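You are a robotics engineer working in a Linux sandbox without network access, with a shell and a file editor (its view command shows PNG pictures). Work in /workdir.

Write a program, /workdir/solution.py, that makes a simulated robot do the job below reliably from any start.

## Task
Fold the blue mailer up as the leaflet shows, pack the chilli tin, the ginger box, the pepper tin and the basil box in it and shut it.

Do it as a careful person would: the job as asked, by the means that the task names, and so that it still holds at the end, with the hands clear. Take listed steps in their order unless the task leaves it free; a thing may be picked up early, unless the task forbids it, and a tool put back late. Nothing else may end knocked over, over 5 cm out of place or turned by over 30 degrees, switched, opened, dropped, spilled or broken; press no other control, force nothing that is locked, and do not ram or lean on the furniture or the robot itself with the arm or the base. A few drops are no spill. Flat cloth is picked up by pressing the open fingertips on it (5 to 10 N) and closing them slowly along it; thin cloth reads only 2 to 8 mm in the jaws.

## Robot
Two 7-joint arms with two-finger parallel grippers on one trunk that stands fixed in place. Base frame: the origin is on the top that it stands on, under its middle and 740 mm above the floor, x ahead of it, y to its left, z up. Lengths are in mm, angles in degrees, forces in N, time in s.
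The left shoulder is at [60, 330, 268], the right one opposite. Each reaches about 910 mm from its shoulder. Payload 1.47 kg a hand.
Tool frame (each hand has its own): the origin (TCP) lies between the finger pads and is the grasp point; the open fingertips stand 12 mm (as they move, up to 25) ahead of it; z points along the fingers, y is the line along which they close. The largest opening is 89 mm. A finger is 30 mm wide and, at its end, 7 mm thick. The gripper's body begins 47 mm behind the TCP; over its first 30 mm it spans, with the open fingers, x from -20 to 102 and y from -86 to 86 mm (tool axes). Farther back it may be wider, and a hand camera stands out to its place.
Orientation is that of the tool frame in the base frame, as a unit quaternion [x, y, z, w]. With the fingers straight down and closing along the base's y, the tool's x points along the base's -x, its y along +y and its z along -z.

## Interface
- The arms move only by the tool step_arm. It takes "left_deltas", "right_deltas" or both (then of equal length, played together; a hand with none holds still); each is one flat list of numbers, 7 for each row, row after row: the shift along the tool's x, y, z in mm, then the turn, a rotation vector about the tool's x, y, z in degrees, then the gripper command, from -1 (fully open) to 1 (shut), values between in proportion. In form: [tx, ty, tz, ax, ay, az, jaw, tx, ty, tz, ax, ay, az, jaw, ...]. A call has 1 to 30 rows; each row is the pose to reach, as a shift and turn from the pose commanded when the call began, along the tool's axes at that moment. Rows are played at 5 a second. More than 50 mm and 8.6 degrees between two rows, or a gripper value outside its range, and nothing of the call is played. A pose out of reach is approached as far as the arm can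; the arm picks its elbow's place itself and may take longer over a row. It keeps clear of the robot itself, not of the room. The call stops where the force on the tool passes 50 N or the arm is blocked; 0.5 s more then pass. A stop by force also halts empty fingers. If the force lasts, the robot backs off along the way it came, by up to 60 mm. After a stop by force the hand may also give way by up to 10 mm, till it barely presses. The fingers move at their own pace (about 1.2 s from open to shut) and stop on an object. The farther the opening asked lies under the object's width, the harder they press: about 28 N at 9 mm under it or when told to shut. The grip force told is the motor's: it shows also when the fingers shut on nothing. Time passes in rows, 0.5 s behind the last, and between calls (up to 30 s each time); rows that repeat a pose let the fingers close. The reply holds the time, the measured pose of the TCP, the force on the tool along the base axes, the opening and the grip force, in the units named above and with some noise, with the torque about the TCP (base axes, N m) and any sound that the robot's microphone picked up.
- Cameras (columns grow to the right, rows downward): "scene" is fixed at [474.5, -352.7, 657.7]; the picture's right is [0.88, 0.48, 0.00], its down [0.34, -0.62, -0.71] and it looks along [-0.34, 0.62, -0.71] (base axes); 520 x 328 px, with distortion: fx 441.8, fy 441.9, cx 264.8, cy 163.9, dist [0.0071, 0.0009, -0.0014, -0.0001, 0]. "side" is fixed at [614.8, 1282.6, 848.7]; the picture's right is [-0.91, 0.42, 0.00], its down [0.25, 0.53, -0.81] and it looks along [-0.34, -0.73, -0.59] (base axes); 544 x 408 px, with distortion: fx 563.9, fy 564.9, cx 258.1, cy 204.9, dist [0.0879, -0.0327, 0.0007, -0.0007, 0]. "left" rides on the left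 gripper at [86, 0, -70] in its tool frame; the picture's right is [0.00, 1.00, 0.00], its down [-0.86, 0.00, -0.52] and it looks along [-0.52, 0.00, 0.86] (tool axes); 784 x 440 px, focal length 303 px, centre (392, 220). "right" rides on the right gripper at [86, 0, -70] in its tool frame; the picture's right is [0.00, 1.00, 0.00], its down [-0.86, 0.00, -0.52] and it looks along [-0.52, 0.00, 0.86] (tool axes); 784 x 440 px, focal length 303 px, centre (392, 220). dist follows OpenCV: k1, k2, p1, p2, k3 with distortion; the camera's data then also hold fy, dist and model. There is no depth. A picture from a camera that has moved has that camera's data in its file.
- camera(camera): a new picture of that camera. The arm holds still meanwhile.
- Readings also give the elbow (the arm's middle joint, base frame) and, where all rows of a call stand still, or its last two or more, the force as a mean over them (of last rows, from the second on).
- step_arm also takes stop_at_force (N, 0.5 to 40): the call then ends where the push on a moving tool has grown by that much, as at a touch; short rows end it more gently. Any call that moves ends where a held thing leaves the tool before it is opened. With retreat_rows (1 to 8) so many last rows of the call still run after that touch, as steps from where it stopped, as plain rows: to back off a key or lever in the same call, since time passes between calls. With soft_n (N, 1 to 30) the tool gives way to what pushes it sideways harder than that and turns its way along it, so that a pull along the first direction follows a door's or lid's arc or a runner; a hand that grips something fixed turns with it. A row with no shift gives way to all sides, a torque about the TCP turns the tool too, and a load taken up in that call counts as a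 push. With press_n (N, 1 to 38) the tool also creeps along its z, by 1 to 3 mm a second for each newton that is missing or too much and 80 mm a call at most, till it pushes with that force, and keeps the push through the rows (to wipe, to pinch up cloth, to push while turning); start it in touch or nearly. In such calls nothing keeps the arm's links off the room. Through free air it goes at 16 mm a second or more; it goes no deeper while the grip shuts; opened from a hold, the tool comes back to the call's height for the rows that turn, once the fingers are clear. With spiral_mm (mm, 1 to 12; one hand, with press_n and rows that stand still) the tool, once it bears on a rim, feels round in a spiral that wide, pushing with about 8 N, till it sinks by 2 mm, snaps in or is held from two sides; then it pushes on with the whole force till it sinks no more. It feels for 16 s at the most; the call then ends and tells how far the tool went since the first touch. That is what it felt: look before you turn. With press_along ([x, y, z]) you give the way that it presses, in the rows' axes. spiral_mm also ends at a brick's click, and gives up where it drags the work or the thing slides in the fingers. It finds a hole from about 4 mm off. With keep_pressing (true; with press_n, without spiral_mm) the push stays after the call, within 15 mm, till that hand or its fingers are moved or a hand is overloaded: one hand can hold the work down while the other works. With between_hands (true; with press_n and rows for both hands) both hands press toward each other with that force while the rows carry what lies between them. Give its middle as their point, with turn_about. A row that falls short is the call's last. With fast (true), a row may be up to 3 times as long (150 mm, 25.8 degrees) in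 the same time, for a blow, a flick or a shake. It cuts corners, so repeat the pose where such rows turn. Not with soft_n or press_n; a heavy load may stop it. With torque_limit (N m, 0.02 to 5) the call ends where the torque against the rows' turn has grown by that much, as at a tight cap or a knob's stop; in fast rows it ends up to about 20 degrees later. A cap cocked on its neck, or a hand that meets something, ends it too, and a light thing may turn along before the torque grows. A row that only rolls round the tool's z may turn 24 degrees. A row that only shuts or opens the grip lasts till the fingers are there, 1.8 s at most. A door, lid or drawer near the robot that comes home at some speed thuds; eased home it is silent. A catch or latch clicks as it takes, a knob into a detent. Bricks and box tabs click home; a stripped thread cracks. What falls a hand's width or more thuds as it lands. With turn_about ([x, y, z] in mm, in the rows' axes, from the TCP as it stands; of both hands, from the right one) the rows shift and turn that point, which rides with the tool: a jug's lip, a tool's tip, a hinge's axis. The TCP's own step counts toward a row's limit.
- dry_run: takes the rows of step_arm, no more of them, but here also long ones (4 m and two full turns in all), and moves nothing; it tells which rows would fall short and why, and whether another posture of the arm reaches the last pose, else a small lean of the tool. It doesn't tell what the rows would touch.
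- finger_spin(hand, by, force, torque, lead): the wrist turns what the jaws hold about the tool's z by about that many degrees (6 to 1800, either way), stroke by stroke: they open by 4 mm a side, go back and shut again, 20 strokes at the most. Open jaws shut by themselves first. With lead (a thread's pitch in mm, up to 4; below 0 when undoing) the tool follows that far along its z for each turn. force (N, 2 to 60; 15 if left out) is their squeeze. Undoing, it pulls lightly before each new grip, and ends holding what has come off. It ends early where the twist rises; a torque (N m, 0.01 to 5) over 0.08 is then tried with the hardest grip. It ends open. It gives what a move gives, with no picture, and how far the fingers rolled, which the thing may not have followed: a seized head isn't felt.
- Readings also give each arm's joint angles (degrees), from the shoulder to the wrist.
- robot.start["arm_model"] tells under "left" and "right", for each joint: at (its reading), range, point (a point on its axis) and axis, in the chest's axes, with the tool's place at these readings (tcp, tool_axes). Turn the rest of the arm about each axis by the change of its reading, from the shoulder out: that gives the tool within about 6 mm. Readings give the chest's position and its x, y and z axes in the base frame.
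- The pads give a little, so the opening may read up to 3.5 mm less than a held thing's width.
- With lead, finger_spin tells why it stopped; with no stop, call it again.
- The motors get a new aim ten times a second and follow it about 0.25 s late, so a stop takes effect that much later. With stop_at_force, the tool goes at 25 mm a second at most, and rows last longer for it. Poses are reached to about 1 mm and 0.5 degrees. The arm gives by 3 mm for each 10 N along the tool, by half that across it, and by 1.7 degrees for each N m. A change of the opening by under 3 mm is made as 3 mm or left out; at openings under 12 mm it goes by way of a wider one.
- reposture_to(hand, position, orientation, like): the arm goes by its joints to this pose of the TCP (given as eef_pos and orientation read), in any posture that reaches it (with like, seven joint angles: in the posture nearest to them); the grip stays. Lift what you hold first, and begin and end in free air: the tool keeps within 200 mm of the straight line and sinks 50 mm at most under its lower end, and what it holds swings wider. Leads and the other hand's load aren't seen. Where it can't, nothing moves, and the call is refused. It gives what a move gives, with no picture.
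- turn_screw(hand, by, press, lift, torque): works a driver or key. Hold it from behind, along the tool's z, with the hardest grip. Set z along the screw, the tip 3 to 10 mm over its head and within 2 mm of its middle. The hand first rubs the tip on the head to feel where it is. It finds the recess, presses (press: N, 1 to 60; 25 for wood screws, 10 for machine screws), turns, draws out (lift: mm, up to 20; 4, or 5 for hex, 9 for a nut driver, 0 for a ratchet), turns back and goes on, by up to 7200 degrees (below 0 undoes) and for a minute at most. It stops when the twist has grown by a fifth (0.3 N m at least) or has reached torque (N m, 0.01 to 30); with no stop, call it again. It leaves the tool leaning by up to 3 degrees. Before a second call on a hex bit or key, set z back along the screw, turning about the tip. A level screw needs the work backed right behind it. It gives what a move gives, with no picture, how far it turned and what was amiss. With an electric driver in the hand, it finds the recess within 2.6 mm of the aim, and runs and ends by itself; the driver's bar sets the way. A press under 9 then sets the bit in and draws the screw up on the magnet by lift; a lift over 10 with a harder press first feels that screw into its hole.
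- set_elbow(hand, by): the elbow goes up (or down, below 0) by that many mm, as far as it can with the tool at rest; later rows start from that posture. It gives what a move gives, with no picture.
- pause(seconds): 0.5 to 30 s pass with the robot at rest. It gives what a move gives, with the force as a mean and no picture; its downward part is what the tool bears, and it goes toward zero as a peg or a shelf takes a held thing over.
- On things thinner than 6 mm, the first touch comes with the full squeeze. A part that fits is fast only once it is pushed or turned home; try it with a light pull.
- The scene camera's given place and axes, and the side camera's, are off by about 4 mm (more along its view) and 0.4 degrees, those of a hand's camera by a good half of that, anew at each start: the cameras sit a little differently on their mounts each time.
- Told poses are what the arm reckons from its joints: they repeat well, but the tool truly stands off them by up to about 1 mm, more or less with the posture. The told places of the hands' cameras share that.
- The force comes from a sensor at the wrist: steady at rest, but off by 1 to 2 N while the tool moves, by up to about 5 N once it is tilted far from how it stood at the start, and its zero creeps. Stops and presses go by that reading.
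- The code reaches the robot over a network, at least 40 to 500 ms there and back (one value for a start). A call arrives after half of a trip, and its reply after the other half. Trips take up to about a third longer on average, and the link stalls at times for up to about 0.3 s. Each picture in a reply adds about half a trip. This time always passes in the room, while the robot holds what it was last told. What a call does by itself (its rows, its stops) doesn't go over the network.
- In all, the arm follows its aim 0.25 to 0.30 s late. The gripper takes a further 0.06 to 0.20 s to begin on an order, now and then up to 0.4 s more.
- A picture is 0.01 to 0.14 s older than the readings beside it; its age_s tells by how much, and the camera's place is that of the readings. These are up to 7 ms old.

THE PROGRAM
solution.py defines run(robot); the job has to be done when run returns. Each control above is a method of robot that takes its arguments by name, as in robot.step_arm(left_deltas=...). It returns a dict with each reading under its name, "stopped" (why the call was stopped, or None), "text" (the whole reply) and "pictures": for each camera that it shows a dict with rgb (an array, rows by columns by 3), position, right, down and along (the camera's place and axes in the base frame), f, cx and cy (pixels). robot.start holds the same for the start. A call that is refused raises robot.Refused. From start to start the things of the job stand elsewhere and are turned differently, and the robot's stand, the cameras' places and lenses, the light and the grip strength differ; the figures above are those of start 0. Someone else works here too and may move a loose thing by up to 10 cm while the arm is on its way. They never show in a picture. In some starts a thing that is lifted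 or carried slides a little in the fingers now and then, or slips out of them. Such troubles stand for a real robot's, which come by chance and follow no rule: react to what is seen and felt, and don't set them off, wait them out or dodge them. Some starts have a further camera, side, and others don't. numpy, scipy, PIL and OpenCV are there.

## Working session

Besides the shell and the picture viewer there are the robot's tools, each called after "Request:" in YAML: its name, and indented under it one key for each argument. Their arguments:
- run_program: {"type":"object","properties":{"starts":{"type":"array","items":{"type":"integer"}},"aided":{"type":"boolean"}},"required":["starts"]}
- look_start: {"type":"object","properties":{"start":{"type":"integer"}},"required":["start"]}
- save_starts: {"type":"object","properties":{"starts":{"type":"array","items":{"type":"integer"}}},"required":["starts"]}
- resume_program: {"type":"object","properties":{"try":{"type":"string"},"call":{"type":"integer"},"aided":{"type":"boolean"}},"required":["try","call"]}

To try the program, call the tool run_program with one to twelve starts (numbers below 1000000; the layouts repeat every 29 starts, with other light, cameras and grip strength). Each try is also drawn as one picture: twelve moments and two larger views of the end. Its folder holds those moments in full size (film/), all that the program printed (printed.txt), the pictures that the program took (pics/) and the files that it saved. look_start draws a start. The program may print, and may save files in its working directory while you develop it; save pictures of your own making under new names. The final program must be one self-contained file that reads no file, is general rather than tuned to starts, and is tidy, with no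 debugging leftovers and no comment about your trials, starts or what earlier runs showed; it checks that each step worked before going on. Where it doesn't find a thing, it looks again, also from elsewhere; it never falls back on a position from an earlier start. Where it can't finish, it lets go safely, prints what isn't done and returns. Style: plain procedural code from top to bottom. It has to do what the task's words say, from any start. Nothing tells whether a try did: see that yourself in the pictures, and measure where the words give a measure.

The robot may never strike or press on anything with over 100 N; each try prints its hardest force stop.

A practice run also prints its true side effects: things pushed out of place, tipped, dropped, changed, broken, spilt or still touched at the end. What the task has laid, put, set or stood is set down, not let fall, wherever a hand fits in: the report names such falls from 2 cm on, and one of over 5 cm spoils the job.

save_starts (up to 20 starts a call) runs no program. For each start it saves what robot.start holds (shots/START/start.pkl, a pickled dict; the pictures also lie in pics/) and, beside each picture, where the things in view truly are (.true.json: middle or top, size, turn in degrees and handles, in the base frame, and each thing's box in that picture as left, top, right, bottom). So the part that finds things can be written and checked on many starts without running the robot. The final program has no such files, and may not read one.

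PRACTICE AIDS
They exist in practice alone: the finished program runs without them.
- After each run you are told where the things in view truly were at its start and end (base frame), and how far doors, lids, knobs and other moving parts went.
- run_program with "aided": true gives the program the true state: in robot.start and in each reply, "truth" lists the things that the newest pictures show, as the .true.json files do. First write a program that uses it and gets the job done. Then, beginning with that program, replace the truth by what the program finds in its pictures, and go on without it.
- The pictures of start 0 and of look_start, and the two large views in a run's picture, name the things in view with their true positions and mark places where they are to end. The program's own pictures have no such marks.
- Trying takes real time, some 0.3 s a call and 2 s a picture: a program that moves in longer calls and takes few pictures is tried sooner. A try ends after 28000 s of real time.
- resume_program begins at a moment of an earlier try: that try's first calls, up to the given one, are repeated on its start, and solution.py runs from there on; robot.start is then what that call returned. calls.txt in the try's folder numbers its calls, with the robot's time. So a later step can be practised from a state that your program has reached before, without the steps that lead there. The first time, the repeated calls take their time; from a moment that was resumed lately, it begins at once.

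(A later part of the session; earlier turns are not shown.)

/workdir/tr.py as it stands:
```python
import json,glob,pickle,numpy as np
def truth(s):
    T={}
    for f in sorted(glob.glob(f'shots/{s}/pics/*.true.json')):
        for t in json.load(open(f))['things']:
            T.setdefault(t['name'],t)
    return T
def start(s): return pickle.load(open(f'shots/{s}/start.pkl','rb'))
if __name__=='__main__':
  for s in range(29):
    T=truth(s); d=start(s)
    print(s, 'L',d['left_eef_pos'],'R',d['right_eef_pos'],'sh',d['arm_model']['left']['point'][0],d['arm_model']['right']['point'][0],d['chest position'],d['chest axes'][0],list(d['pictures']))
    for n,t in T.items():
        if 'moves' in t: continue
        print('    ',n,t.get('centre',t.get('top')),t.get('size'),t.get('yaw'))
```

```bash
cd /workdir && cat dev/dbg.py build.py ed.py lg.sh mv.sh xr.sh; ls runs | tail -30; df -h . | tail -1
```

```text
# ---------------------------------------------------------------- dev only
import contextlib, traceback, pickle, time, base64, zlib, copy, sys
np.set_printoptions(precision=1, suppress=True, linewidth=220, legacy='1.25')
TN = {'front wall': 'front', 'back wall': 'back', 'lid': 'lid', 'tuck flap': 'flap'}
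for _d in ('left', 'right'):
    TN.update({_d + ' front ear': _d + ' front ear', _d + ' back ear': _d + ' back ear', _d + ' lid wing': _d + ' wing',
               _d + ' outer wall': _d + ' outer', _d + ' wall top': _d + ' top', _d + ' inner wall': _d + ' inner'})
DBG = {'T': {}, 'step': '', 'v': 1, 'n': 0, 'pics': [], 'sees': [], 'notes': [], 'help': HELP, 'spices': []}
def short(n): return ''.join(w[0] for w in n.split()) if ' ' in n else n
def small(): return copy.deepcopy({k: v for k, v in S.items() if k not in ('robot', 'reply', 'clear', 'table', 'wood', 'heights')})
class Spy:
    def __init__(self, robot): self.r = robot; self.start = robot.start; self.Refused = robot.Refused
    def __getattr__(self, name):
        def call(**kw):
            DBG['n'] += 1
            r = getattr(self.r, name)(**kw)
            if name == 'camera':
                t = r.get('truth') or []
                if isinstance(t, dict): t = t.get('things', [])
                for a in t: DBG['T'][a['name']] = a
                DBG['pics'].append((kw['camera'], {k: v for k, v in r['pictures'][kw['camera']].items() if k != 'rgb'}, {k: v for k, v in S['reply'].items() if k[:4] in ('left', 'righ')}, DBG['n']))
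                return r
            DBG['T'] = {}
            snd = [l for l in r.get('text', '').splitlines() if any(w in l for w in ('sound', 'heard', 'click', 'thud'))]
            loud = snd or (r['stopped'] and 'as was asked' not in r['stopped'] and 'held thing' not in r['stopped'])
            f = sys._getframe(1); who = []
            while f and f.f_code.co_name not in ('do', 'run'): who.insert(0, f.f_code.co_name); f = f.f_back
            for h in HANDS:
                if h + '_deltas' in kw or kw.get('hand') == h:
                    R = Rotation.from_quat(r[h + '_orientation']).as_matrix(); pl = S.get('place', (0, 0, 0)); Y = turn(UP, pl[2])
                    line = ' '.join(map(str, (f"  #{DBG['n']} t={r['time_s']:.0f} {h[0]} {'>'.join(w for w in who[1:] if w not in ('move','follow','hurry'))} tip", to_mailer(pl, r[h + '_eef_pos'] + R[:, 2] * tip_length(r[h + '_opening'])), 'F', np.array(r[h + '_contact_force']) @ Y,
                          'oF', np.array(r[OTHER[h] + '_contact_force']) @ Y, 'op', r[h + '_opening'], r[h + '_grip_force'] > 2 and 'g%.0f' % r[h + '_grip_force'] or '', (r['stopped'] or '').split(';')[0].replace('the force on the tool changed by as much as was asked', 'force'), snd or '')))
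                    print(line, np.int32(r[h + '_joint angles']), file=DBG['f'])
                    if loud: print(line)
            return r
        return call
def audit(views, expected, place, angles, sure):
    T = DBG['T']; m = T.get('blue mailer'); A = {TN[n[12:]]: t['now'] for n, t in T.items() if 'now' in t}
    DBG['sees'].append(dict(pics=list(range(len(DBG['pics']) - len(views), len(DBG['pics']))), S=small(), expected=expected, truth=T, n=DBG['n'], step=DBG['step'], got=(place, dict(angles), sure)))
    err = np.r_[place[:2] - m['centre'][:2], wrap(place[2] - m['yaw'])] if m else np.zeros(3)
    bad = abs(err).max() > 4.5 or any(abs(angles[n] - A.get(n, angles[n])) > 7 for n in expected if 'top' not in n and 'inner' not in n)
    print(f"## {DBG['n']} see{len(DBG['sees'])-1} t={S['reply']['time_s']:.0f}", place, err if m else '', *DBG.get('q', ()), '' if sure else 'UNSURE', 'BAD' if bad else '', m and m['tilt'] > 1 and f"tilt {m['tilt']}" or '',
          ' '.join(f'{short(n)}={angles[n]:.0f}' + (f'/{A[n]:.0f}' if n in A else '') for n in PANELS if n in expected or abs(A.get(n, angles[n]) - angles[n]) >= (15 if 'top' in n or 'inner' in n else 5)))
    if DBG['help'] and m and (bad or not sure):
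        return place - err, dict(dict(S['angles'], **expected), **A), True
    return place, angles, sure
def audit_spice(name, place, clarity):
    t = DBG['T'].get(name); DBG['spices'].append((len(DBG['pics']) - 1, name, place, t))
    print(f"## {DBG['n']} pic{len(DBG['pics'])-1}", name, place, round(clarity, 2), t and (np.r_[place[:2] - t['centre'][:2], wrap(2 * (place[2] - t['yaw'])) / 2], t['centre'][2], t['tilt']) or '', 'in box', to_mailer(S['place'], place[:3] * [1, 1, 0])[:2], round(wrap(2 * (place[2] - S['place'][2])) / 2))
def note(step, attempt, details):
    DBG['step'] = step; DBG['notes'].append((DBG['n'], step, attempt, small(), DBG['k']))
    print(f"== {DBG['n']} t={S['reply']['time_s']:.0f} cpu={time.process_time():.0f}", step, attempt or '', *[d for d in details if not isinstance(d, tuple)])
def keep_survey(views):
    DBG['map'] = {k: np.int16(S[k]) for k in ('heights', 'table')}; DBG['wood'] = S['wood']
    audit(views[-10:], {}, S['place'], S['angles'], True); print('  ', {n[:3]: p[:2].astype(int).tolist() for n, p in S['spices'].items()})
def restore(state):
    S.update(state); S['clear'] = CELL * (distance_transform_edt(S['heights'][..., None] <= np.arange(0, 600, CELL)) - 1)
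plain_do = do
def do(step, *details):
    DBG['k'] = DBG.get('k', -1) + 1
    if DBG['k'] >= STOP: raise Failed('stop here')
    if DBG['k'] >= DBG.get('skip', 0): plain_do(step, *details)
def run(robot):
    with open('log.txt', 'w') as f, open('moves.txt', 'w') as DBG['f'], contextlib.redirect_stdout(f):
        try:
            spy = Spy(robot)
            if STATE:
                DBG['n'], DBG['skip'], state = pickle.loads(zlib.decompress(base64.b64decode(STATE)))
                restore(state); S.update(robot=spy); S['reply'] = spy.pause(seconds=0.5); DBG['map'] = {k: S[k] for k in ('heights', 'table')}
            else: begin(spy)
            main()
        except Failed as e: print('FAILED', e)
        except Exception: traceback.print_exc(file=f)
        print('end', DBG['n'], S['reply']['time_s'], round(time.process_time()))
    pickle.dump({k: v for k, v in DBG.items() if k != 'f'}, open('dbg.pkl', 'wb'))

def peek(tag, cams=('scene', 'side', 'left', 'right')):
    pictures(cams); T = DBG['T']; m = T.get('blue mailer')
    print('PEEK', tag, DBG['n'], m and (m['centre'], m['yaw'], m['tilt']), ' '.join(f"{short(TN[n[12:]])}={t['now']:.0f}" for n, t in sorted(T.items()) if 'now' in t and abs(t['now']) > 3))
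"""build.py [help] [stop=K] [from=RUN:CALL] [exp=FILE]: writes the development solution.py"""
import sys,pickle,zlib,base64,glob
PARTS='core vis room strokes plan ops steps'.split()
def write(path,helped=False,stop=99,state='',exp=None):
    open(path,'w').write(''.join(open(f'/workdir/dev/{p}.py').read() for p in PARTS)+f'\nHELP, STOP, STATE = {helped}, {stop}, {state!r}\n'+open('/workdir/dev/dbg.py').read()+(open(exp).read() if exp else ''))
if __name__=='__main__':
    a=dict((x.split('=')+[1])[:2] for x in sys.argv[1:]); state=''
    if 'from' in a:
        r,n=a['from'].split(':'); n=int(n); D=pickle.load(open(f'runs/{r}/dbg.pkl','rb')); m,step,att,st,k=[x for x in D['notes'] if x[0]<=n][-1]
        if m!=n:
            e=[e for e in D['sees'] if e['n']==n][0]; st=dict(e['S'],place=e['got'][0],angles=e['got'][1])
        state=base64.b64encode(zlib.compress(pickle.dumps((n,k,dict(st,**D['map']))))).decode(); print('resume at',step,k)
    write('solution.py','help' in a,int(a.get('stop',99)),state,a.get('exp'))
"""helpers for editing: sub(file, old, new), fn(file, source) replaces or adds a function"""
import re
def sub(f,a,b):
    p=f'/workdir/dev/{f}.py'; s=open(p).read(); assert s.count(a)==1,(f,a,s.count(a)); open(p,'w').write(s.replace(a,b))
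def fn(f,src,after=None):
    p=f'/workdir/dev/{f}.py'; s=open(p).read()
    for part in re.split(r'\n\n\n(?=def )',src.strip('\n')):
        name=re.match(r'def (\w+)',part).group(1); pat=lambda n:re.search(rf'^def {n}\(.*?(?=\n\n\n|\n*\Z)',s,re.S|re.M); m=pat(name)
        if m: s=s[:m.start()]+part+s[m.end():]
        else: m=pat(after); s=s[:m.end()]+'\n\n\n'+part+s[m.end():]
        after=name
    open(p,'w').write(s)
def rm(f,name):
    p=f'/workdir/dev/{f}.py'; s=open(p).read(); m=re.search(rf'^def {name}\(.*?(\n\n\n|\n*\Z)',s,re.S|re.M); open(p,'w').write(s[:m.start()]+s[m.end():])
# lg.sh RUN: short log
grep -v "^   way\|pushes\|{'chi\|route [a-z]* -\?[0-9] \|route [a-z]* [0-9]* " runs/$1/log.txt | sed -E '/^##/s/ t=[0-9]+//; s/ cpu=[0-9]+//' | awk '!/^##/ || /=|UNSURE|BAD|tilt|pic/' | sed -E 's/ +/ /g; s/\[ /[/g; s/stopped in row/STOP/; s/\(the readings.*//; s/ [a-z]+=-?[0-3](\/-?[0-3])?\b//g; /^## .* see/s/ \[[^]]*\]//; /^## /{/UNSURE|BAD/!s/ s[0-9.]+( [0-9]+\/[0-9]+)+//}; s/array//; s/\. ?,/,/g' | cut -c1-${2:-170}
# mv.sh RUN from to
awk -v a=$2 -v b=$3 '{n=substr($1,2)+0; if(n>=a&&n<=b) print}' runs/$1/moves.txt | sed -E 's/ \[[ 0-9-]*\]$//; s/reach>travel>go/GO/; s/ +/ /g; s/\[ /[/g; s/stopped in row/STOP/; s/\(the readings.*//' | cut -c1-190
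r=$(ls runs | tail -1); (grep -v "^  #" runs/$r/log.txt | sed -E 's/^PEEK (.*) ([0-9]+) \(\[/#\2 PEEK \1 ([/'; sh mv.sh $r 0 9999 | grep -v GO | sed 's/^ //') | sort -s -t'#' -k2 -n | sed -E 's/\.0([],])/\1/g; s/ t=[0-9]+//' | cut -c1-170; grep -i "click\|thud\|crack" runs/$r/moves.txt | sed -E 's/tip.*\[ *-?[0-9]+ [- 0-9]*\]//'
036_start2
036_start26
036_start5
037_start5
038_start5
039_start5
040_start5
041_start5
042_start0
042_start21
042_start24
042_start26
042_start5
043_start24
044_start24
045_start24
046_start24
047_start24
048_start0
048_start21
048_start26
048_start5
049_start0
050_start0
051_start0
052_start0
053_start0
054_start0
055_start0
056_start0
/dev/vda        252G  3.5G   78G   5% /
```

```bash
cd /workdir && sh lg.sh 048_start5 | tail -42 | cut -c1-260
```

```text
== 0 survey 
== 33 t=35 raise_front 
 plan 15 left (([-45, 44, 28.]), 0) [3]
## 53 see2 [0.2 0.1 0.3] front=17/17
## 62 see3 [0. -0.1 0.4] front=79/78
== 62 t=106 crease_back 
 plan 22 left (([71.8, 105.8, 31. ]), 15) [5]
## 116 see9 [1.6 0.2 -0. ] back=31/30
== 116 t=187 raise_front 
 plan 17 right (([-45, 44, 28.]), 0) [3]
## 139 see11 [0.2 -0. -0.7] front=77/77
== 139 t=220 raise_back 
 plan 20 right (([-214, 0, 28.]), 180) [4]
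## 159 see13 [0.5 -0.3 0.3] back=76/76
== 160 t=251 fold_ears -1
 plan 12 right (([72, -61.5, 55. ]), 0) [0 2]
## 214 see19 [0.5 -0.9 -0.2] s0.6 568/631 27/28 BAD lbe=82/57
fold ears: the left back ear has not stayed in
== 221 t=331 fold_ears 1 -1
## 225 see20 [0. -0.3 0.2] front=76/77 back=77 lbe=57
 plan 12 right (([72, -61.5, 55. ]), 0) [0 2]
## 249 see23 [0.7 -0.3 -0.1] s0.6 572/648 29/29 BAD lbe=83/59
fold ears: the left back ear has not stayed in
== 256 t=378 fold_ears 2 -1
## 260 see24 [0. 0.3 0.2] front=77/77 back=72 flap=4/1 lbe=58 lt=4/-0
 plan 12 right (([72, -61.5, 55. ]), 0) [0 2]
## 284 see27 [1.2 0.4 0.2] s0.7 561/637 28/29 BAD lbe=83/59
fold ears: the left back ear has not stayed in
FAILED fold ears
end 291 426.6 110
```

```bash
cd /workdir && sh mv.sh 048_start5 195 214; python sv.py 048_start5 19 t; ls /tmp/*.png | head; cat sv.py
```

```text
 #195 t=296 l pinch_front tip [72.1 -60.9 30.8] F [0.6 0.3 3. ] oF [0.2 0.4 0.2] op 2.8 g25 
 #196 t=298 l pinch_front>squeeze tip [72.1 -61.1 30.8] F [1.1 0.2 3.7] oF [0.3 0.3 0.1] op 2.8 g26 
 #197 t=298 l pinch_front tip [72.1 -61.4 30.7] F [0.8 1.1 6. ] oF [0.2 0.3 0. ] op 2.8 g25 
 #202 t=301 r fold_over>GO>swing tip [-201.3 -231. 106.3] F [0.2 0.2 0. ] oF [1.4 1. 5.9] op 72.5 
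 #203 t=303 r fold_over>GO>swing tip [-246.5 0. 63.8] F [0. 0. 0.5] oF [0.2 0.5 6.1] op 72.5 
 #204 t=305 r fold_over>GO>swing tip [-190.3 109.1 63.8] F [-0.1 0.2 0.5] oF [-0.8 0.1 4.9] op 72.5 
 #205 t=306 r fold_over>GO tip [-186.9 109. 20.8] F [-0.2 -0. 0.2] oF [-1.1 0.2 5.1] op 16.0 
 #206 t=307 r fold_over>reach>set_jaw tip [-187.1 108.9 21.9] F [-0.2 -0. 0.5] oF [-1. 0.2 5.1] op 0.0 g23 
 #207 t=312 r fold_over tip [-105.4 13.4 23.3] F [-0.6 0.1 0.7] oF [0.1 -0.1 4.7] op 0.0 g23 
 #209 t=319 r fold_over tip [-214.7 89.1 8.6] F [-0.2 -0. 0.5] oF [-0.1 -0.6 4.4] op 0.0 g23 
 #210 t=321 r rise tip [-214.7 89.1 103.6] F [-0.3 -0. 0.2] oF [0.5 -0.9 4.3] op 0.0 g23 
[285.5 202.1 448.8] [285. 203. 449.] True ['s0.6 568/631', '27/28'] {'front': (90, 89.8), 'back': (74, 75.1), 'lbe': (82, 57.1)}
/tmp/a.png
/tmp/b.png
/tmp/bad_11_20.png
/tmp/bad_11_41.png
/tmp/bad_147_36.png
/tmp/bad_147_37.png
/tmp/bad_147_89.png
/tmp/bad_15_108.png
/tmp/bad_15_134.png
/tmp/bad_20_154.png
"""sv.py RUN i: draw a recorded see"""
exec(open('dev/chk.py').read())
R=Run(sys.argv[1]); e,V,P,A=R.at(int(sys.argv[2])); p,a,sure=measure(V,S['place'],e['expected'])
print(p,P,sure,DBG['q'],{short(n):(round(a[n]),A.get(n)) for n in PANELS if abs(a[n])>3 or abs(A.get(n,0))>3})
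if len(sys.argv)>3: p,a=P,dict(a,**A)
montage([draw(v,p,a,scale=2) for v in V],2,(700,420))
```

```bash
cd /workdir && cat dev/vis.py
```

```text
# ---------------------------------------------------------------- pictures

BLUE, WARM, WOOD = 0.25, -0.25, -0.58


def prepared(name, shot):
    """A picture made ready for measuring. Its tone is high on blue card and low on wood and cut edges."""
    rgb, f, centre = np.ascontiguousarray(shot['rgb']), shot['f'], np.array([shot['cx'], shot['cy']]) - 0.5
    if shot.get('dist') is not None:
        lens, plain = (np.array([[f, 0, centre[0]], [0, fy, centre[1]], [0, 0, 1]]) for fy in (shot['fy'], f))
        rgb = cv2.undistort(rgb, lens, np.array(shot['dist'], float), None, plain)
    rgb = cv2.GaussianBlur(np.float32(rgb), (0, 0), 0.6) + 3
    arms = [arm_room(hand, *measured(hand))[0] for hand in HANDS]
    balls = np.vstack([(arm[:8] if hand == name else arm) + [0, 0, 0, 4] for hand, arm in zip(HANDS, arms)] + [S['stand'][None]])
    return dict(name=name, rgb=rgb, tone=np.log(rgb[..., 2] / rgb[..., 0]), f=f, centre=centre, balls=balls,
                eye=np.array(shot['position'], float), axes=np.array([shot['right'], shot['down'], shot['along']], float))


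def pictures(names):
    return [prepared(name, S['robot'].camera(camera=name)['pictures'][name]) for name in names if name in S['mounts']]


def project(view, points, mount=None):
    """Where points of the base frame lie in a picture, allowing for the shift and turn of the camera on its mount."""
    mount = S['mounts'][view['name']] if mount is None else mount
    local = (points - view['eye']) @ (cv2.Rodrigues(np.radians(mount[3:]))[0] @ view['axes']).T - mount[:3]
    return np.where(local[..., 2:] > 20, view['f'] * local[..., :2] / np.maximum(local[..., 2:], 20) + view['centre'], -999.0)


def sample(image, pixels):
    """An image's values at an array of pixels (rows by columns by 2); NaN outside it."""
    return cv2.remap(image, np.float32(pixels), None, cv2.INTER_LINEAR, borderValue=(np.nan,) * 3)


def tone_at(view, pixels):
    return sample(view['tone'], pixels) - S['casts'][view['name']]


def behind_robot(view, points):
    rays, centres = points - view['eye'], view['balls'][:, :3] - view['eye']
    length = np.linalg.norm(rays, axis=-1, keepdims=True)
    ahead = rays / length @ centres.T
    nearest = np.clip(ahead, 0, length)
    return (np.sum(centres ** 2, 1) - 2 * nearest * ahead + nearest ** 2 < view['balls'][:, 3] ** 2).any(-1)


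# ---------------------------------------------------------------- finding the mailer

def blank_edges():
    """Points along the panels' outlines: their panel's number, place, outward way and whether the card is cut there."""
    found = []
    for k, (name, (parent, _, _, outline)) in enumerate(PANELS.items()):
        joined = [np.float32(panel[3]) for other, panel in PANELS.items() if other == parent or panel[0] == name]
        for a, b in zip(np.array(outline), np.roll(outline, -1, 0)):
            out, count = unit([b[1] - a[1], a[0] - b[0]]), int(np.linalg.norm(b - a) / 6)
            for point in np.linspace(a, b, count + 2)[1:-1]:
                cut = all(cv2.pointPolygonTest(other, tuple(point + out), False) < 0 for other in joined)
                found.append([k, *point, 1.5, *out, 0, cut])
    found = np.array(found)
    return found[:, 0].astype(int), found[:, 1:4], found[:, 4:7], found[:, 7] > 0


EDGE_PANEL, EDGE_POINT, EDGE_OUT, EDGE_CUT = blank_edges()
PANEL_AT = np.full((640, 640), -1, np.int8)
for _k, _panel in enumerate(PANELS.values()):
    cv2.fillPoly(PANEL_AT, [np.int32(np.round(_panel[3])) + 320], _k)


def world_frames(place, angles):
    """The axes and shifts (arrays) that carry each flat panel to its place in the base frame."""
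    frames = panel_frames(angles)
    return turn(UP, place[2]) @ np.array([frames[name][0] for name in PANELS]), to_world(place, [frames[name][1] for name in PANELS])


def carried(frames, panels, points):
    return np.einsum('nij,nj->ni', frames[0][panels], points) + frames[1][panels]


def card_along(eye, frames, points):
    """How far behind each point (before it, below 0) the line of sight through it first meets card."""
    axes, shifts = frames
    start, rays = np.einsum('pij,pi->pj', axes, eye - shifts)[:, None], unit(points - eye) @ axes
    far = (1.5 - start[..., 2]) / np.where(abs(rays[..., 2]) < 1e-6, 1e-6, rays[..., 2])
    cell = np.clip(np.round(start + far[..., None] * rays) + 320, 0, 639).astype(int)
    hit = (PANEL_AT[cell[..., 1], cell[..., 0]] == np.arange(len(axes))[:, None]) & (far > 0)
    return np.where(hit, far, 9999).min(0) - np.linalg.norm(points - eye, axis=1)


def edges_in(view, frames):
    """The edge points where a picture should pass from blue to brown: their numbers, flat places, pixels and outward ways."""
    axes = frames[0][EDGE_PANEL]
    sight = unit(np.einsum('nij,ni->nj', axes, view['eye'] - carried(frames, EDGE_PANEL, EDGE_POINT)))
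    facing, side = sight[:, 2:], np.sum(sight * EDGE_OUT, 1, keepdims=True)
    face = np.sign(facing) * UP
    outward = unit(EDGE_OUT * abs(facing) - face * side)
    flat = EDGE_POINT + 1.5 * np.where(EDGE_CUT[:, None], face, outward)
    points, beside, beyond, inside, rim = (carried(frames, EDGE_PANEL, flat + by) for by in (
        0, np.cross(EDGE_OUT, UP), 4.5 * outward, -4 * outward, EDGE_OUT - 3 * face))
    pixels = project(view, points)
    normals = unit(project(view, beside) - pixels) @ [[0, 1], [-1, 0]]
    normals *= np.sign(np.sum(normals * (project(view, beyond) - pixels), 1, keepdims=True))
    depth = card_along(view['eye'], frames, np.vstack([points, beyond, inside, rim])).reshape(4, -1)
    strip = EDGE_CUT & (depth[3] > 0) & (3 * side[:, 0] * view['f'] > 2 * np.linalg.norm(points - view['eye'], axis=1))
    within = ((pixels > 4) & (pixels < np.array(view['tone'].shape[::-1]) - 5)).all(1)
    shown = within & (depth[0] > -1) & (depth[2] < 999) & ((depth[1] > 999) | strip) & ~behind_robot(view, points)
    shown &= EDGE_CUT | (abs(facing[:, 0]) > 0.15)
    return np.flatnonzero(shown), flat[shown], pixels[shown], normals[shown]


def edge_offsets(view, pixels, normals, reach):
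    """How many pixels outward of each given one the nearest end of blue lies; NaN where there is none."""
    if not len(pixels):
        return np.zeros(0)
    ts = np.arange(-reach - 3, reach + 4.0)
    line, along = pixels[:, None] + ts[:, None] * normals[:, None], (normals @ [[0, 1], [-1, 0]])[:, None]
    rgb = sum(sample(view['rgb'], line + k * along) for k in (-3, -1.5, 0, 1.5, 3)) / 5
    tone = np.log(rgb[..., 2] / rgb[..., 0]) - S['casts'][view['name']]
    windows = np.lib.stride_tricks.sliding_window_view(tone, 6, 1)
    blue, brown = windows[..., :3].max(-1), windows[..., 3:].min(-1)
    level = (blue + brown) / 2
    ends = (blue > BLUE) & (brown < 0.05) & (blue - brown > 0.4) & (windows[..., 2] >= level) & (windows[..., 3] < level)
    offsets = np.where(ends, ts[2:-3] + (windows[..., 2] - level) / np.maximum(windows[..., 2] - windows[..., 3], 1e-6), 999)
    nearest = offsets[np.arange(len(pixels)), abs(offsets).argmin(1)]
    return np.where(nearest < 999, nearest, np.nan)


def fit(views, place, angles, slack, reaches=(16, 10, 6, 4, 3), calibrate=()):
    """Fit the mailer's place, and the angles named in slack (degrees of leeway), to the edges in some pictures.

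    The mounts of the cameras in calibrate are fitted as well. Returns place, angles and the place's uncertainty in mm.
    """
    def unpack(x):
        mounts = dict(zip(calibrate, x[3 + len(slack):].reshape(-1, 6)))
        return x[:3], dict(angles, **dict(zip(slack, x[3:]))), mounts

    def pixels_at(x, found):
        where, folds, mounts = unpack(x)
        frames = world_frames(where, folds)
        return np.concatenate([np.sum(project(view, carried(frames, EDGE_PANEL[ks], flat), mounts.get(view['name'])) * normals, 1)
                               for view, (ks, flat, _, normals) in zip(views, found)])

    x = np.r_[place, [angles.get(name, 0.0) for name in slack], np.ravel([S['mounts'][name] for name in calibrate])]
    prior = np.r_[x[:3 + len(slack)], np.zeros(6 * len(calibrate))]
    stiffness = np.r_[30, 30, 15, list(slack.values()), [2, 2, 3, 0.22, 0.22, 0.22] * len(calibrate)] ** -2.0
    for reach in reaches:
        where, folds, mounts = unpack(x)
        S['mounts'].update(mounts)
        found = [edges_in(view, world_frames(where, folds)) for view in views]
        offsets = np.concatenate([edge_offsets(view, edges[2], edges[3], reach) for view, edges in zip(views, found)])
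        now = pixels_at(x, found)
        slopes = np.stack([(pixels_at(x + 0.05 * way, found) - now) / 0.05 for way in np.eye(len(x))], 1)
        slopes, offsets, step = slopes[np.isfinite(offsets)], offsets[np.isfinite(offsets)], 0 * x
        for scale in (reach, reach / 2, reach / 4, reach / 4):
            weights = 0.1 / (1 + ((offsets - slopes @ step) / scale) ** 2)
            normal = slopes.T * weights @ slopes + np.diag(stiffness)
            step = np.linalg.solve(normal, slopes.T * weights @ offsets + stiffness * (prior - x))
        x = x + step
    where, folds, mounts = unpack(x)
    S['mounts'].update(mounts)
    return where, folds, np.sqrt(np.diag(np.linalg.inv(normal))[:3] @ [1, 1, 4])


def agreement(views, place, angles, panels=PANELS):
    """How many of some panels' edge points the pictures should show, and how many of them they do."""
    frames, wanted = world_frames(place, angles), np.isin(list(PANELS), list(panels))[EDGE_PANEL]
    offsets = []
    for view in views:
        ks, _, pixels, normals = edges_in(view, frames)
        offsets += list(edge_offsets(view, pixels[wanted[ks]], normals[wanted[ks]], 3))
    return len(offsets), np.sum(np.abs(offsets) < 2.5)


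def blueness(view, points):
    """1 where a picture shows blue at a point, -1 where it shows wood and about 0 where it can't tell."""
    tone = tone_at(view, project(view, points))
    return np.where(np.isnan(tone), 0, np.where(tone > BLUE, 1, np.where(tone < WARM, -1, -0.15)))


def mailer_points(angles, panels=PANELS):
    frames = panel_frames(angles)
    return np.vstack([GRIDS[name] @ frames[name][0].T + frames[name][1] for name in panels])


def climb(scores, places, sizes):
    """Of some places the best, after the better ones have been improved by ever smaller random steps."""
    random = np.random.default_rng(0)
    for count, size in zip((120, 120, 60, 30, 10, 5, 3), sizes):
        places = places[np.argsort(-np.hstack([scores(places[k:k + 4000]) for k in range(0, len(places), 4000)]))[:count]]
        tries = places[:, None] + random.normal(0, 1, (len(places), 16, len(size))) * size * (np.arange(16) > 0)[:, None]
        places = tries[np.arange(len(places)), scores(tries.reshape(-1, len(size))).reshape(-1, 16).argmax(1)]
    return places[scores(places).argmax()]


def search(views, middle, spread):
    """The place, within spread of middle, where the mailer as it is folded now covers most blue and least wood."""
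    points = mailer_points(S['angles'])[::2]
    return climb(lambda places: sum(blueness(view, points_at(places, points)).mean(1) for view in views),
                 middle + np.random.default_rng(0).uniform(-1, 1, (6000, 3)) * spread, np.outer((30, 20, 12, 7, 4, 2), (1, 1, 0.4)))


# ---------------------------------------------------------------- finding the spices
# Each spice: its length, and how much darker its top is than the label on it, in the logarithms of red, green and blue.

SPICES = {'chilli tin': (70, (0.1, 0.95, 0.95)), 'ginger box': (75, (0.03, 0.18, 0.9)),
          'pepper tin': (70, (1.1, 1.1, 1.0)), 'basil box': (75, (1.0, 0.45, 0.85))}
CLEARLY = 0.33


def label_scores(views, name, places):
    """For each picture, how well a spice's label and the colour round it fit at some places (x, y, yaw, height of the top)."""
    length, hue = SPICES[name][0], np.eye(3, dtype=np.float32) - 0.22
    colour = np.float32(SPICES[name][1]) @ hue
    edges = [((u * length, s * 12.7, 0), (0, s, 0)) for s in SIDES for u in (-0.3, 0, 0.3)]
    edges += [((s * 0.41 * length, v, 0), (s * 0.6, 0, 0)) for s in SIDES for v in (-7, 7)]
    points = points_at(places, np.array([np.add(point, np.multiply(out, by)) for point, out in edges for by in (-5, -3, -1.3, 1.5, 4, 7)]))
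    points[..., 2], scores = places[:, 3:], []
    for view in views:
        label, border = np.log(sample(view['rgb'], project(view, points))).reshape(-1, len(edges), 2, 3, 3).mean(3).transpose(2, 0, 1, 3)
        step = (label - border) @ hue / (colour @ colour)
        match = np.tanh(2 * (step @ colour - 1.2 * np.linalg.norm(np.cross(step, colour), axis=-1))).clip(-0.15)
        tint = np.ptp(label.mean(1) - np.multiply([0, 0.4, 1], S['casts'][view['name']] - 0.2), axis=-1)
        scores.append(np.nan_to_num((match.mean(1) + match.min(1)) / 2 - np.maximum(tint - 0.2, 0)).clip(-0.05))
    return np.array(scores)


def find_spice(views, name, spots, top):
    """The place of a spice that lies near one of some spots, and how clearly the best picture shows it there."""
    places = np.array([[x, y, yaw, top] for x, y in spots for yaw in range(0, 180, 20)])
    place = climb(lambda places: label_scores(views, name, places).sum(0) - ((places[:, 3] - top) / 25) ** 2, places,
                  np.outer((4, 3, 2, 1.3, 0.8, 0.5, 0.3), (1, 1, 2, 0.4)))
    return place, label_scores(views, name, place[None]).max()
```

View /tmp/m.png

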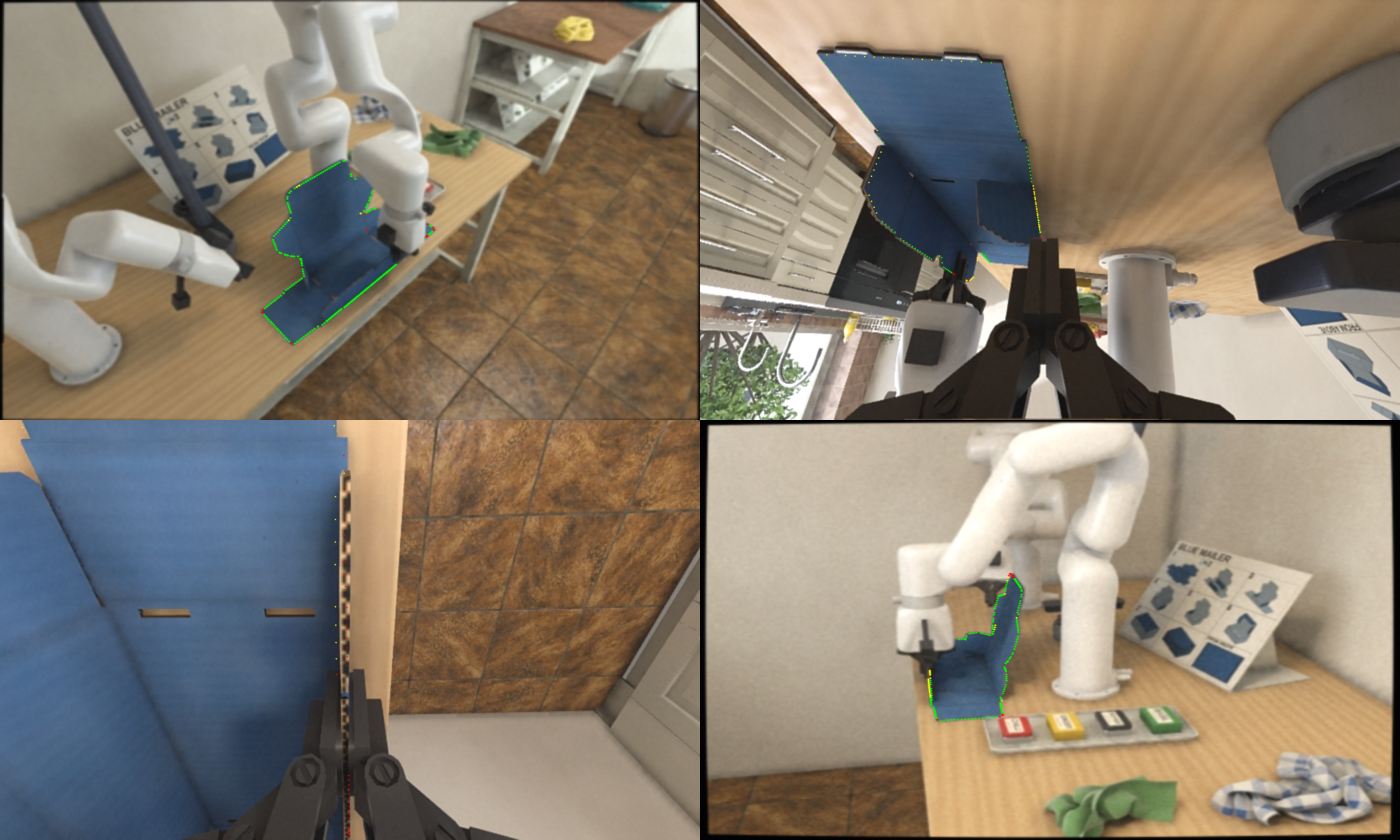

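```bash
cd /workdir && ls -lt /tmp/*.png | head -3; cat dev/chk.py | head -95
```

```text
-rw-r--r-- 1 agent agent 1528960 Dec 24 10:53 /tmp/m.png
-rw-r--r-- 1 agent agent   73024 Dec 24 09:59 /tmp/bad_11_41.png
-rw-r--r-- 1 agent agent   73473 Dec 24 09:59 /tmp/bad_11_20.png
import sys; sys.path.insert(0,'.'); sys.path.insert(0,'dev')
import tr,types,time,os
import build; build.write(f'/tmp/sol{os.getpid()%50}.py'); exec(compile(open(f'/tmp/sol{os.getpid()%50}.py').read(),f'/tmp/sol{os.getpid()%50}.py','exec'))
def boxd(P,lo,hi):
    d=np.maximum(np.array(lo)-P,P-np.array(hi)); return np.linalg.norm(np.maximum(d,0),axis=1)+np.minimum(d.max(1),0)
def segd(P,a,b,r,hx):
    a,b=np.array(a,float),np.array(b,float); Q=P[:,1:]; t=np.clip((Q-a)@(b-a)/((b-a)@(b-a)),0,1); d=np.c_[np.linalg.norm(Q-a-t[:,None]*(b-a),axis=1)-r,abs(P[:,0])-hx]
    return np.linalg.norm(np.maximum(d,0),axis=1)+np.minimum(d.max(1),0)
def handd(pose,P):
    P=(P-pose[0])@pose[1]; w=pose[2]/2; t=tip_length(pose[2]); Q=P.copy(); Q[:,1]=abs(Q[:,1])
    ey,ez=np.interp(2*w,[0,50,89],[45,67,81]),np.interp(2*w,[0,50,89],[-41,-51,-67])
    return {'tip':boxd(Q,[-15,w,t-9],[15,w+6.5,t]),'finger':boxd(Q,[-15.5,w,t-46],[15.5,w+13,t-9]),
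      'link':np.minimum(np.minimum(segd(Q,(w+9,t-47),(w+20,t-59),6,14),segd(Q,(w+20,t-59),(ey,ez),6,8)),segd(Q,(w+9,t-47),(14,-50),6,14)),
      'body':boxd(Q,[-22,-47,-150],[27,47,-52])-5,'bbox':boxd(Q,[-57,-17,-121],[-30,17,-80]),'cam':boxd(Q,[76,-21,-98],[111,21,-63]),
      'wrist':np.where(P[:,2]<-130,np.hypot(P[:,0],P[:,1])-48,999)}
def panel_pts(angles,names=None):
    F=panel_frames(angles); out={}
    for n,(_,_,_,o) in PANELS.items():
        o=np.array(o,float); pts=[a+(b-a)*k for a,b in zip(o,np.roll(o,-1,0)) for k in np.linspace(0,1,int(np.linalg.norm(b-a)/3)+2)]
        c=o.astype(np.float32)
        pts+=[(u,v) for u in np.arange(o[:,0].min(),o[:,0].max(),6) for v in np.arange(o[:,1].min(),o[:,1].max(),6) if cv2.pointPolygonTest(c,(float(u),float(v)),False)>0]
        out[n]=np.c_[np.array(pts),np.full(len(pts),1.5)]@F[n][0].T+F[n][1]
    return out
def check(pose,angles,lim=5,tag=''):
    o=[]
    for n,P in panel_pts(angles).items():
        for k,d in handd(pose,P).items():
            if d.min()-1.5<lim: o.append(f'{n}/{k}:{d.min()-1.5:.0f}')
    print(tag,pose[0]+pose[1][:,2]*tip_length(pose[2]),' '.join(o))
def lims(h,ps):
    tcp,ax,jaw=stacked(ps); b=arm_room(h,tcp,ax,jaw)[0]; e,wr,j,reach=posture(h,tcp,ax)
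    d={'reach':reach.min()-15,'j6':2*(j[:,5].min()+15),'j4':3*(178-j[:,3].max()),'j7':175-abs(j[:,6]).max(),'j2':3*(j[:,1].min()+38),'j5':135-abs(j[:,4]).max(),'stand':gap(b[:,:-3],S['stand'][h]).min(),'map':(mapped('clear',b)-b[...,3]).min(),'table':(mapped('table', tcp) + 10 * np.maximum(tcp[..., 2] - 29, 0)).min()}
    return b,' '.join(f'{k}={v:.0f}' for k,v in d.items() if v<18)
def why(place,task,workers=HANDS):
    room,w,hold,ch=best_way(np.array(place,float),task,workers); out=f'{room:.0f} {w[0]}'
    if hold: H,t=lims(OTHER[w],[placed(place,hold)]); out+=f' hold {hold[0][:2]} {heading(hold[1][:,0]):.0f} {t}'
    for job,k in zip(task[0],ch):
        st=job[k]; B,t=lims(w,[placed(place,p) for p in st]); out+=f' | st {st[0][0][0]:.0f} {heading(st[0][1][:,0]):.0f} {t}'
        if hold: a,b=B[:,:,None],H[:,None]; D=np.linalg.norm(a[...,:3]-b[...,:3],axis=-1)-a[...,3]-b[...,3]; out+=f' gap {D.min():.0f} {[int(i) for i in np.unravel_index(D.argmin(),D.shape)]}'
    return out
def draw(view,place,angles,reach=3,scale=1):
    im=np.uint8(np.clip(view['rgb'][...,::-1]*1.25,0,255)).copy(); im=cv2.resize(im,None,fx=scale,fy=scale)
    ks,_,px,n=edges_in(view,world_frames(place,angles)); o=edge_offsets(view,px,n,reach)
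    for p,d in zip(px,o): cv2.circle(im,tuple(np.int32(((p+.5)*scale-.5)*16)),16,(0,255,0) if abs(d)<1.2 else (0,255,255) if abs(d)<99 else (0,0,255),-1,16,4)
    return im
def montage(ims,c,size=None,f='/tmp/m.png'):
    size=size or ims[0].shape[1::-1]; ims=[cv2.resize(i,size,interpolation=cv2.INTER_AREA) for i in ims]
    while len(ims)%c: ims.append(ims[0]*0)
    cv2.imwrite(f,np.vstack([np.hstack(ims[i:i+c]) for i in range(0,len(ims),c)]))
def boot(s):
    begin(types.SimpleNamespace(start=tr.start(s))); return [prepared(n,p) for n,p in S['reply']['pictures'].items()]
import pickle,glob,os
def surveyed(s):
    V0=boot(s); V=[]
    RR=pickle.load(open(f'runs/034_start{s}/shots.pkl','rb')); setpose('right',RR[4]['pictures']['right'])
    for r in RR:
        for n,p in r['pictures'].items(): setpose(n,p)
        V+=[prepared(n,p) for n,p in r['pictures'].items()]
    for h in HANDS: S['aim'][h]=measured(h)
    return V0,V
SURV=[11,20,27,28,15,24,0,21,147,26]
def setpose(n,p):
    if n not in HANDS: return
    y=unit(p['right']); z=unit(.856*np.array(p['along'])-.517*np.array(p['down'])); R=np.c_[np.cross(y,z),y,z]
    S['reply']=dict(S['reply'],**{n+'_eef_pos':p['position']-R@[86,0,-70],n+'_orientation':Rotation.from_matrix(R).as_quat(),n+'_opening':0.0})
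def load(s):
    S.clear(); S.update(spices={},packed=[],waiting=None); S.update(pickle.load(open(f'maps/{s}.pkl','rb')))
class Run:
    def __init__(s,name):
        s.dir=glob.glob(f'runs/{name}')[0]; s.D=pickle.load(open(s.dir+'/dbg.pkl','rb'))
        s.files=sorted(glob.glob(s.dir+'/pics/*.png'),key=lambda f:int(os.path.basename(f).split('_')[0]))[-len(s.D['pics']):]
    def view(s,k):
        name,meta,reply,n=s.D['pics'][k]; assert name in os.path.basename(s.files[k]); S['reply']=reply
        return prepared(name,dict(meta,rgb=cv2.imread(s.files[k])[...,::-1]))
    def at(s,i):
        e=s.D['sees'][i]
        if S.get('run')!=s.dir: S.clear(); restore(dict(s.D['map'],run=s.dir))
        S.update(copy.deepcopy(e['S'])); m=e['truth'].get('blue mailer')
        return e,[s.view(k) for k in e['pics']],m and np.r_[m['centre'][:2],S['place'][2]+wrap(m['yaw']-S['place'][2])],{TN[n[12:]]:t['now'] for n,t in e['truth'].items() if 'now' in t}
def plan_view(places=(),poses={},k=0.6):
    """top view: x up, y left"""
    P=lambda p:(int((700-p[1])*k),int((750-p[0])*k))
    g=np.dstack([*np.meshgrid(750-np.arange(int(1000*k))/k,700-np.arange(int(1400*k))/k,indexing='ij'),np.zeros((int(1000*k),int(1400*k)))])
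    im=np.full(g.shape,60,np.uint8); im[mapped('table',g)>0]=(170,200,220); im[mapped('clear',g)<0]=(60,60,200)
    for f in (POLE_BALLS[0],*S['shoulder'].values()): cv2.circle(im,P(f),int(63*k),(255,255,255),-1)
    for i,p in enumerate(places):
        F=panel_frames(S['angles'])
        for n,(_,_,_,o) in PANELS.items(): cv2.polylines(im,[np.int32([P(to_world(p,F[n][0]@[u,v,0]+F[n][1])) for u,v in o])],True,[(255,0,0),(0,150,0),(200,0,200),(0,120,255)][i%4],1)
    for h,pose in poses.items():
        for b in arm_balls(h,[pose]): cv2.circle(im,P(b),int(b[3]*k),(0,0,0) if h=='left' else (0,0,255),1)
    return im
```

```bash
cd /workdir && grep -n "#20[5-9]\|#24[1-4]" runs/048_start5/moves.txt | cut -c1-200; ls runs/048_start5; sed -n '205,209p' runs/048_start5/calls.txt | cut -c1-400; for s in 0 21 26; do grep "fold_over tip" runs/048_start$s/moves.txt | cut -c1-180; done
```

```text
106:  #205 t=306 r fold_over>reach>travel>go tip [-186.9  109.    20.8] F [-0.2 -0.   0.2] oF [-1.1  0.2  5.1] op 16.0    [161 -20 -93 172  20 -22 133]
107:  #206 t=307 r fold_over>reach>set_jaw tip [-187.1  108.9   21.9] F [-0.2 -0.   0.5] oF [-1.   0.2  5.1] op 0.0 g23   [161 -20 -93 172  20 -22 133]
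108:  #207 t=312 r fold_over tip [-105.4   13.4   23.3] F [-0.6  0.1  0.7] oF [ 0.1 -0.1  4.7] op 0.0 g23   [ 175  -44 -113  122  -38   46  175]
109:  #209 t=319 r fold_over tip [-214.7   89.1    8.6] F [-0.2 -0.   0.5] oF [-0.1 -0.6  4.4] op 0.0 g23   [ 173  -28 -113  177   13  -42  127]
125:  #241 t=354 r fold_over>reach>travel>go tip [-188.   109.    22.2] F [-0.2  0.3  0.6] oF [-0.4  0.3  4.7] op 0.0 g22   [161 -20 -93 172  19 -22 133]
126:  #242 t=359 r fold_over tip [-105.6   13.3   23.1] F [-0.5 -0.1  0.4] oF [-0.7  0.1  4.5] op 0.0 g23   [ 175  -44 -113  122  -38   46  175]
127:  #244 t=367 r fold_over tip [-215.1   86.5    8.5] F [ 1.3 -1.2  3.4] oF [-0.2 -0.9  3.3] op 0.0 g22   [ 173  -30 -114  176   12  -43  125]
calls.txt
dbg.pkl
film
film.png
log.txt
moves.txt
pics
printed.txt
solution.py
205 306.0 s step_arm
206 306.8 s step_arm
207 311.8 s step_arm
208 315.4 s pause
209 319.2 s step_arm
  #263 t=386 r fold_over tip [-76.7  33.3  22.2] F [-1.1  0.4  0.4] oF [ 0.4 -0.7  5. ] op 0.0 g22   [ 59  21  -7 120  15  54 113]
  #265 t=394 r fold_over tip [-187.4  109.    21.9] F [-1.2  0.3 -0.5] oF [ 0.4 -0.5  5.1] op 0.0 g23   [ 40  -9  -3 165  67  30  47]
  #272 t=404 r fold_over tip [-75.  -27.5  21.1] F [-0.9  1.4 -0.4] oF [ 1.  -0.7  5.2] op 0.0 g23   [ 44  19   7 125  -4  35  38]
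  #274 t=411 r fold_over tip [-151.1  -91.5   21.5] F [-0.4 -0.1  0. ] oF [ 0.1 -0.3  5.2] op 0.0 g22   [ 36  21   5 121  -3  36  25]
  #318 t=474 l fold_over tip [77.  33.2 19.9] F [ 1.8 -1.2  1.2] oF [-2.2 -0.1  7.5] op 0.0 g22   [ 34  -1 -12 152   3  47  97]
  #320 t=481 l fold_over tip [187.3 108.8  21.2] F [ 0.9 -0.7  0.7] oF [-1.  -0.6  5.6] op 0.0 g23   [  9 -19 -41 169  14  45  38]
  #328 t=492 l fold_over tip [ 73.6 -28.7  22.2] F [1.3 0.1 0. ] oF [-1.7 -0.5  6.3] op 0.0 g23   [ 16  -4   6 157   0  27  10]
  #330 t=499 l fold_over tip [149.  -91.9  21.7] F [ 0.7 -0.3 -0.3] oF [-0.8 -0.6  5.6] op 0.0 g23   [ 10   5   0 145   0  29  -1]
  #203 t=343 l fold_over tip [-77.   33.8  22.4] F [-0.2 -0.6 -0.1] oF [-1.  -0.5  3.7] op 0.0 g23   [ 57  12   0 143  11   5  74]
  #205 t=350 l fold_over tip [-188.   108.6   22.1] F [-0.1 -0.4  0.1] oF [-0.4 -0.   5. ] op 0.0 g23   [31 43  4 86 25 66 50]
  #212 t=363 l fold_over tip [-76.4 -30.8  21.8] F [-0.8  0.7  0.1] oF [ 0.4 -0.8  5.7] op 0.0 g22   [ 46   8   9 141  -2  30  87]
  #214 t=370 l fold_over tip [-151.9  -88.7   21.8] F [0.1 0.2 0.1] oF [ 0.2 -0.2  6.2] op 0.0 g23   [ 38   2   5 149   0  28  72]
  #284 t=481 l fold_over tip [77.2 33.1 21.5] F [ 0.7 -0.3  1.3] oF [-2.3 -0.7  8. ] op 0.0 g20   [ 41   0  -1 151  -5  47  82]
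  #286 t=489 l fold_over tip [187.9 109.2  21.7] F [0.  0.4 0.3] oF [-0.6 -0.3  5.9] op 0.0 g20   [ 16   4 -21 147  21  56  17]
  #294 t=500 l fold_over tip [ 74.3 -28.   21.6] F [0.8 0.8 0.8] oF [-0.8 -0.5  6.7] op 0.0 g20   [ 41  -3  -2 156   0  26 -10]
  #296 t=507 l fold_over tip [150.  -92.8  22. ] F [ 0.1 -0.3  0.5] oF [ 0.4 -0.   4.9] op 0.0 g20   [ 37   9  -5 139   1  30 -20]
  #203 t=296 l fold_over tip [76.5 33.4 22.1] F [ 0.7 -0.7  0.3] oF [0.7 0.5 3.9] op 0.0 g23   [ 80  27 -26 114  28  58 111]
  #205 t=304 l fold_over tip [187.1 109.2  22.8] F [-0.2  0.6 -0.1] oF [-0.9  0.9  5. ] op 0.0 g23   [ 68  -7 -18 163  77  22  51]
  #213 t=316 l fold_over tip [ 74.8 -28.6  21.9] F [ 0.7  0.4 -0.1] oF [-0.3 -0.4  4. ] op 0.0 g22   [ 52  22   3 119  -2  37  43]
  #215 t=323 l fold_over tip [150.6 -91.8  20.9] F [-0.1  0.2  0.3] oF [ 0.2 -0.   3.7] op 0.0 g23   [ 44  23   1 118  -1  38  31]
  #262 t=394 r fold_over tip [-77.5  33.7  23. ] F [-0.4 -0.2 -0.6] oF [0.1 0.4 0.5] op 0.0 g23   [ 69  30 -17 107  26  58 122]
  #264 t=402 r fold_over tip [-187.7  109.4   23. ] F [-0.1  0.5 -0.8] oF [-0.1  0.1  0.4] op 0.0 g23   [ 60  -2  -1 158  95  16  53]
  #272 t=412 r fold_over tip [-74.7 -28.3  21.2] F [-0.1  1.4 -0.4] oF [-0.  -1.3  0.2] op 0.0 g22   [ 52  27   2 112  -1  40  51]
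  #274 t=418 r fold_over tip [-150.4  -92.    21.9] F [ 0.1  0.4 -0.6] oF [-0.1  0.2 -0.1] op 0.0 g22   [ 43  25   0 114   0  39  40]
```

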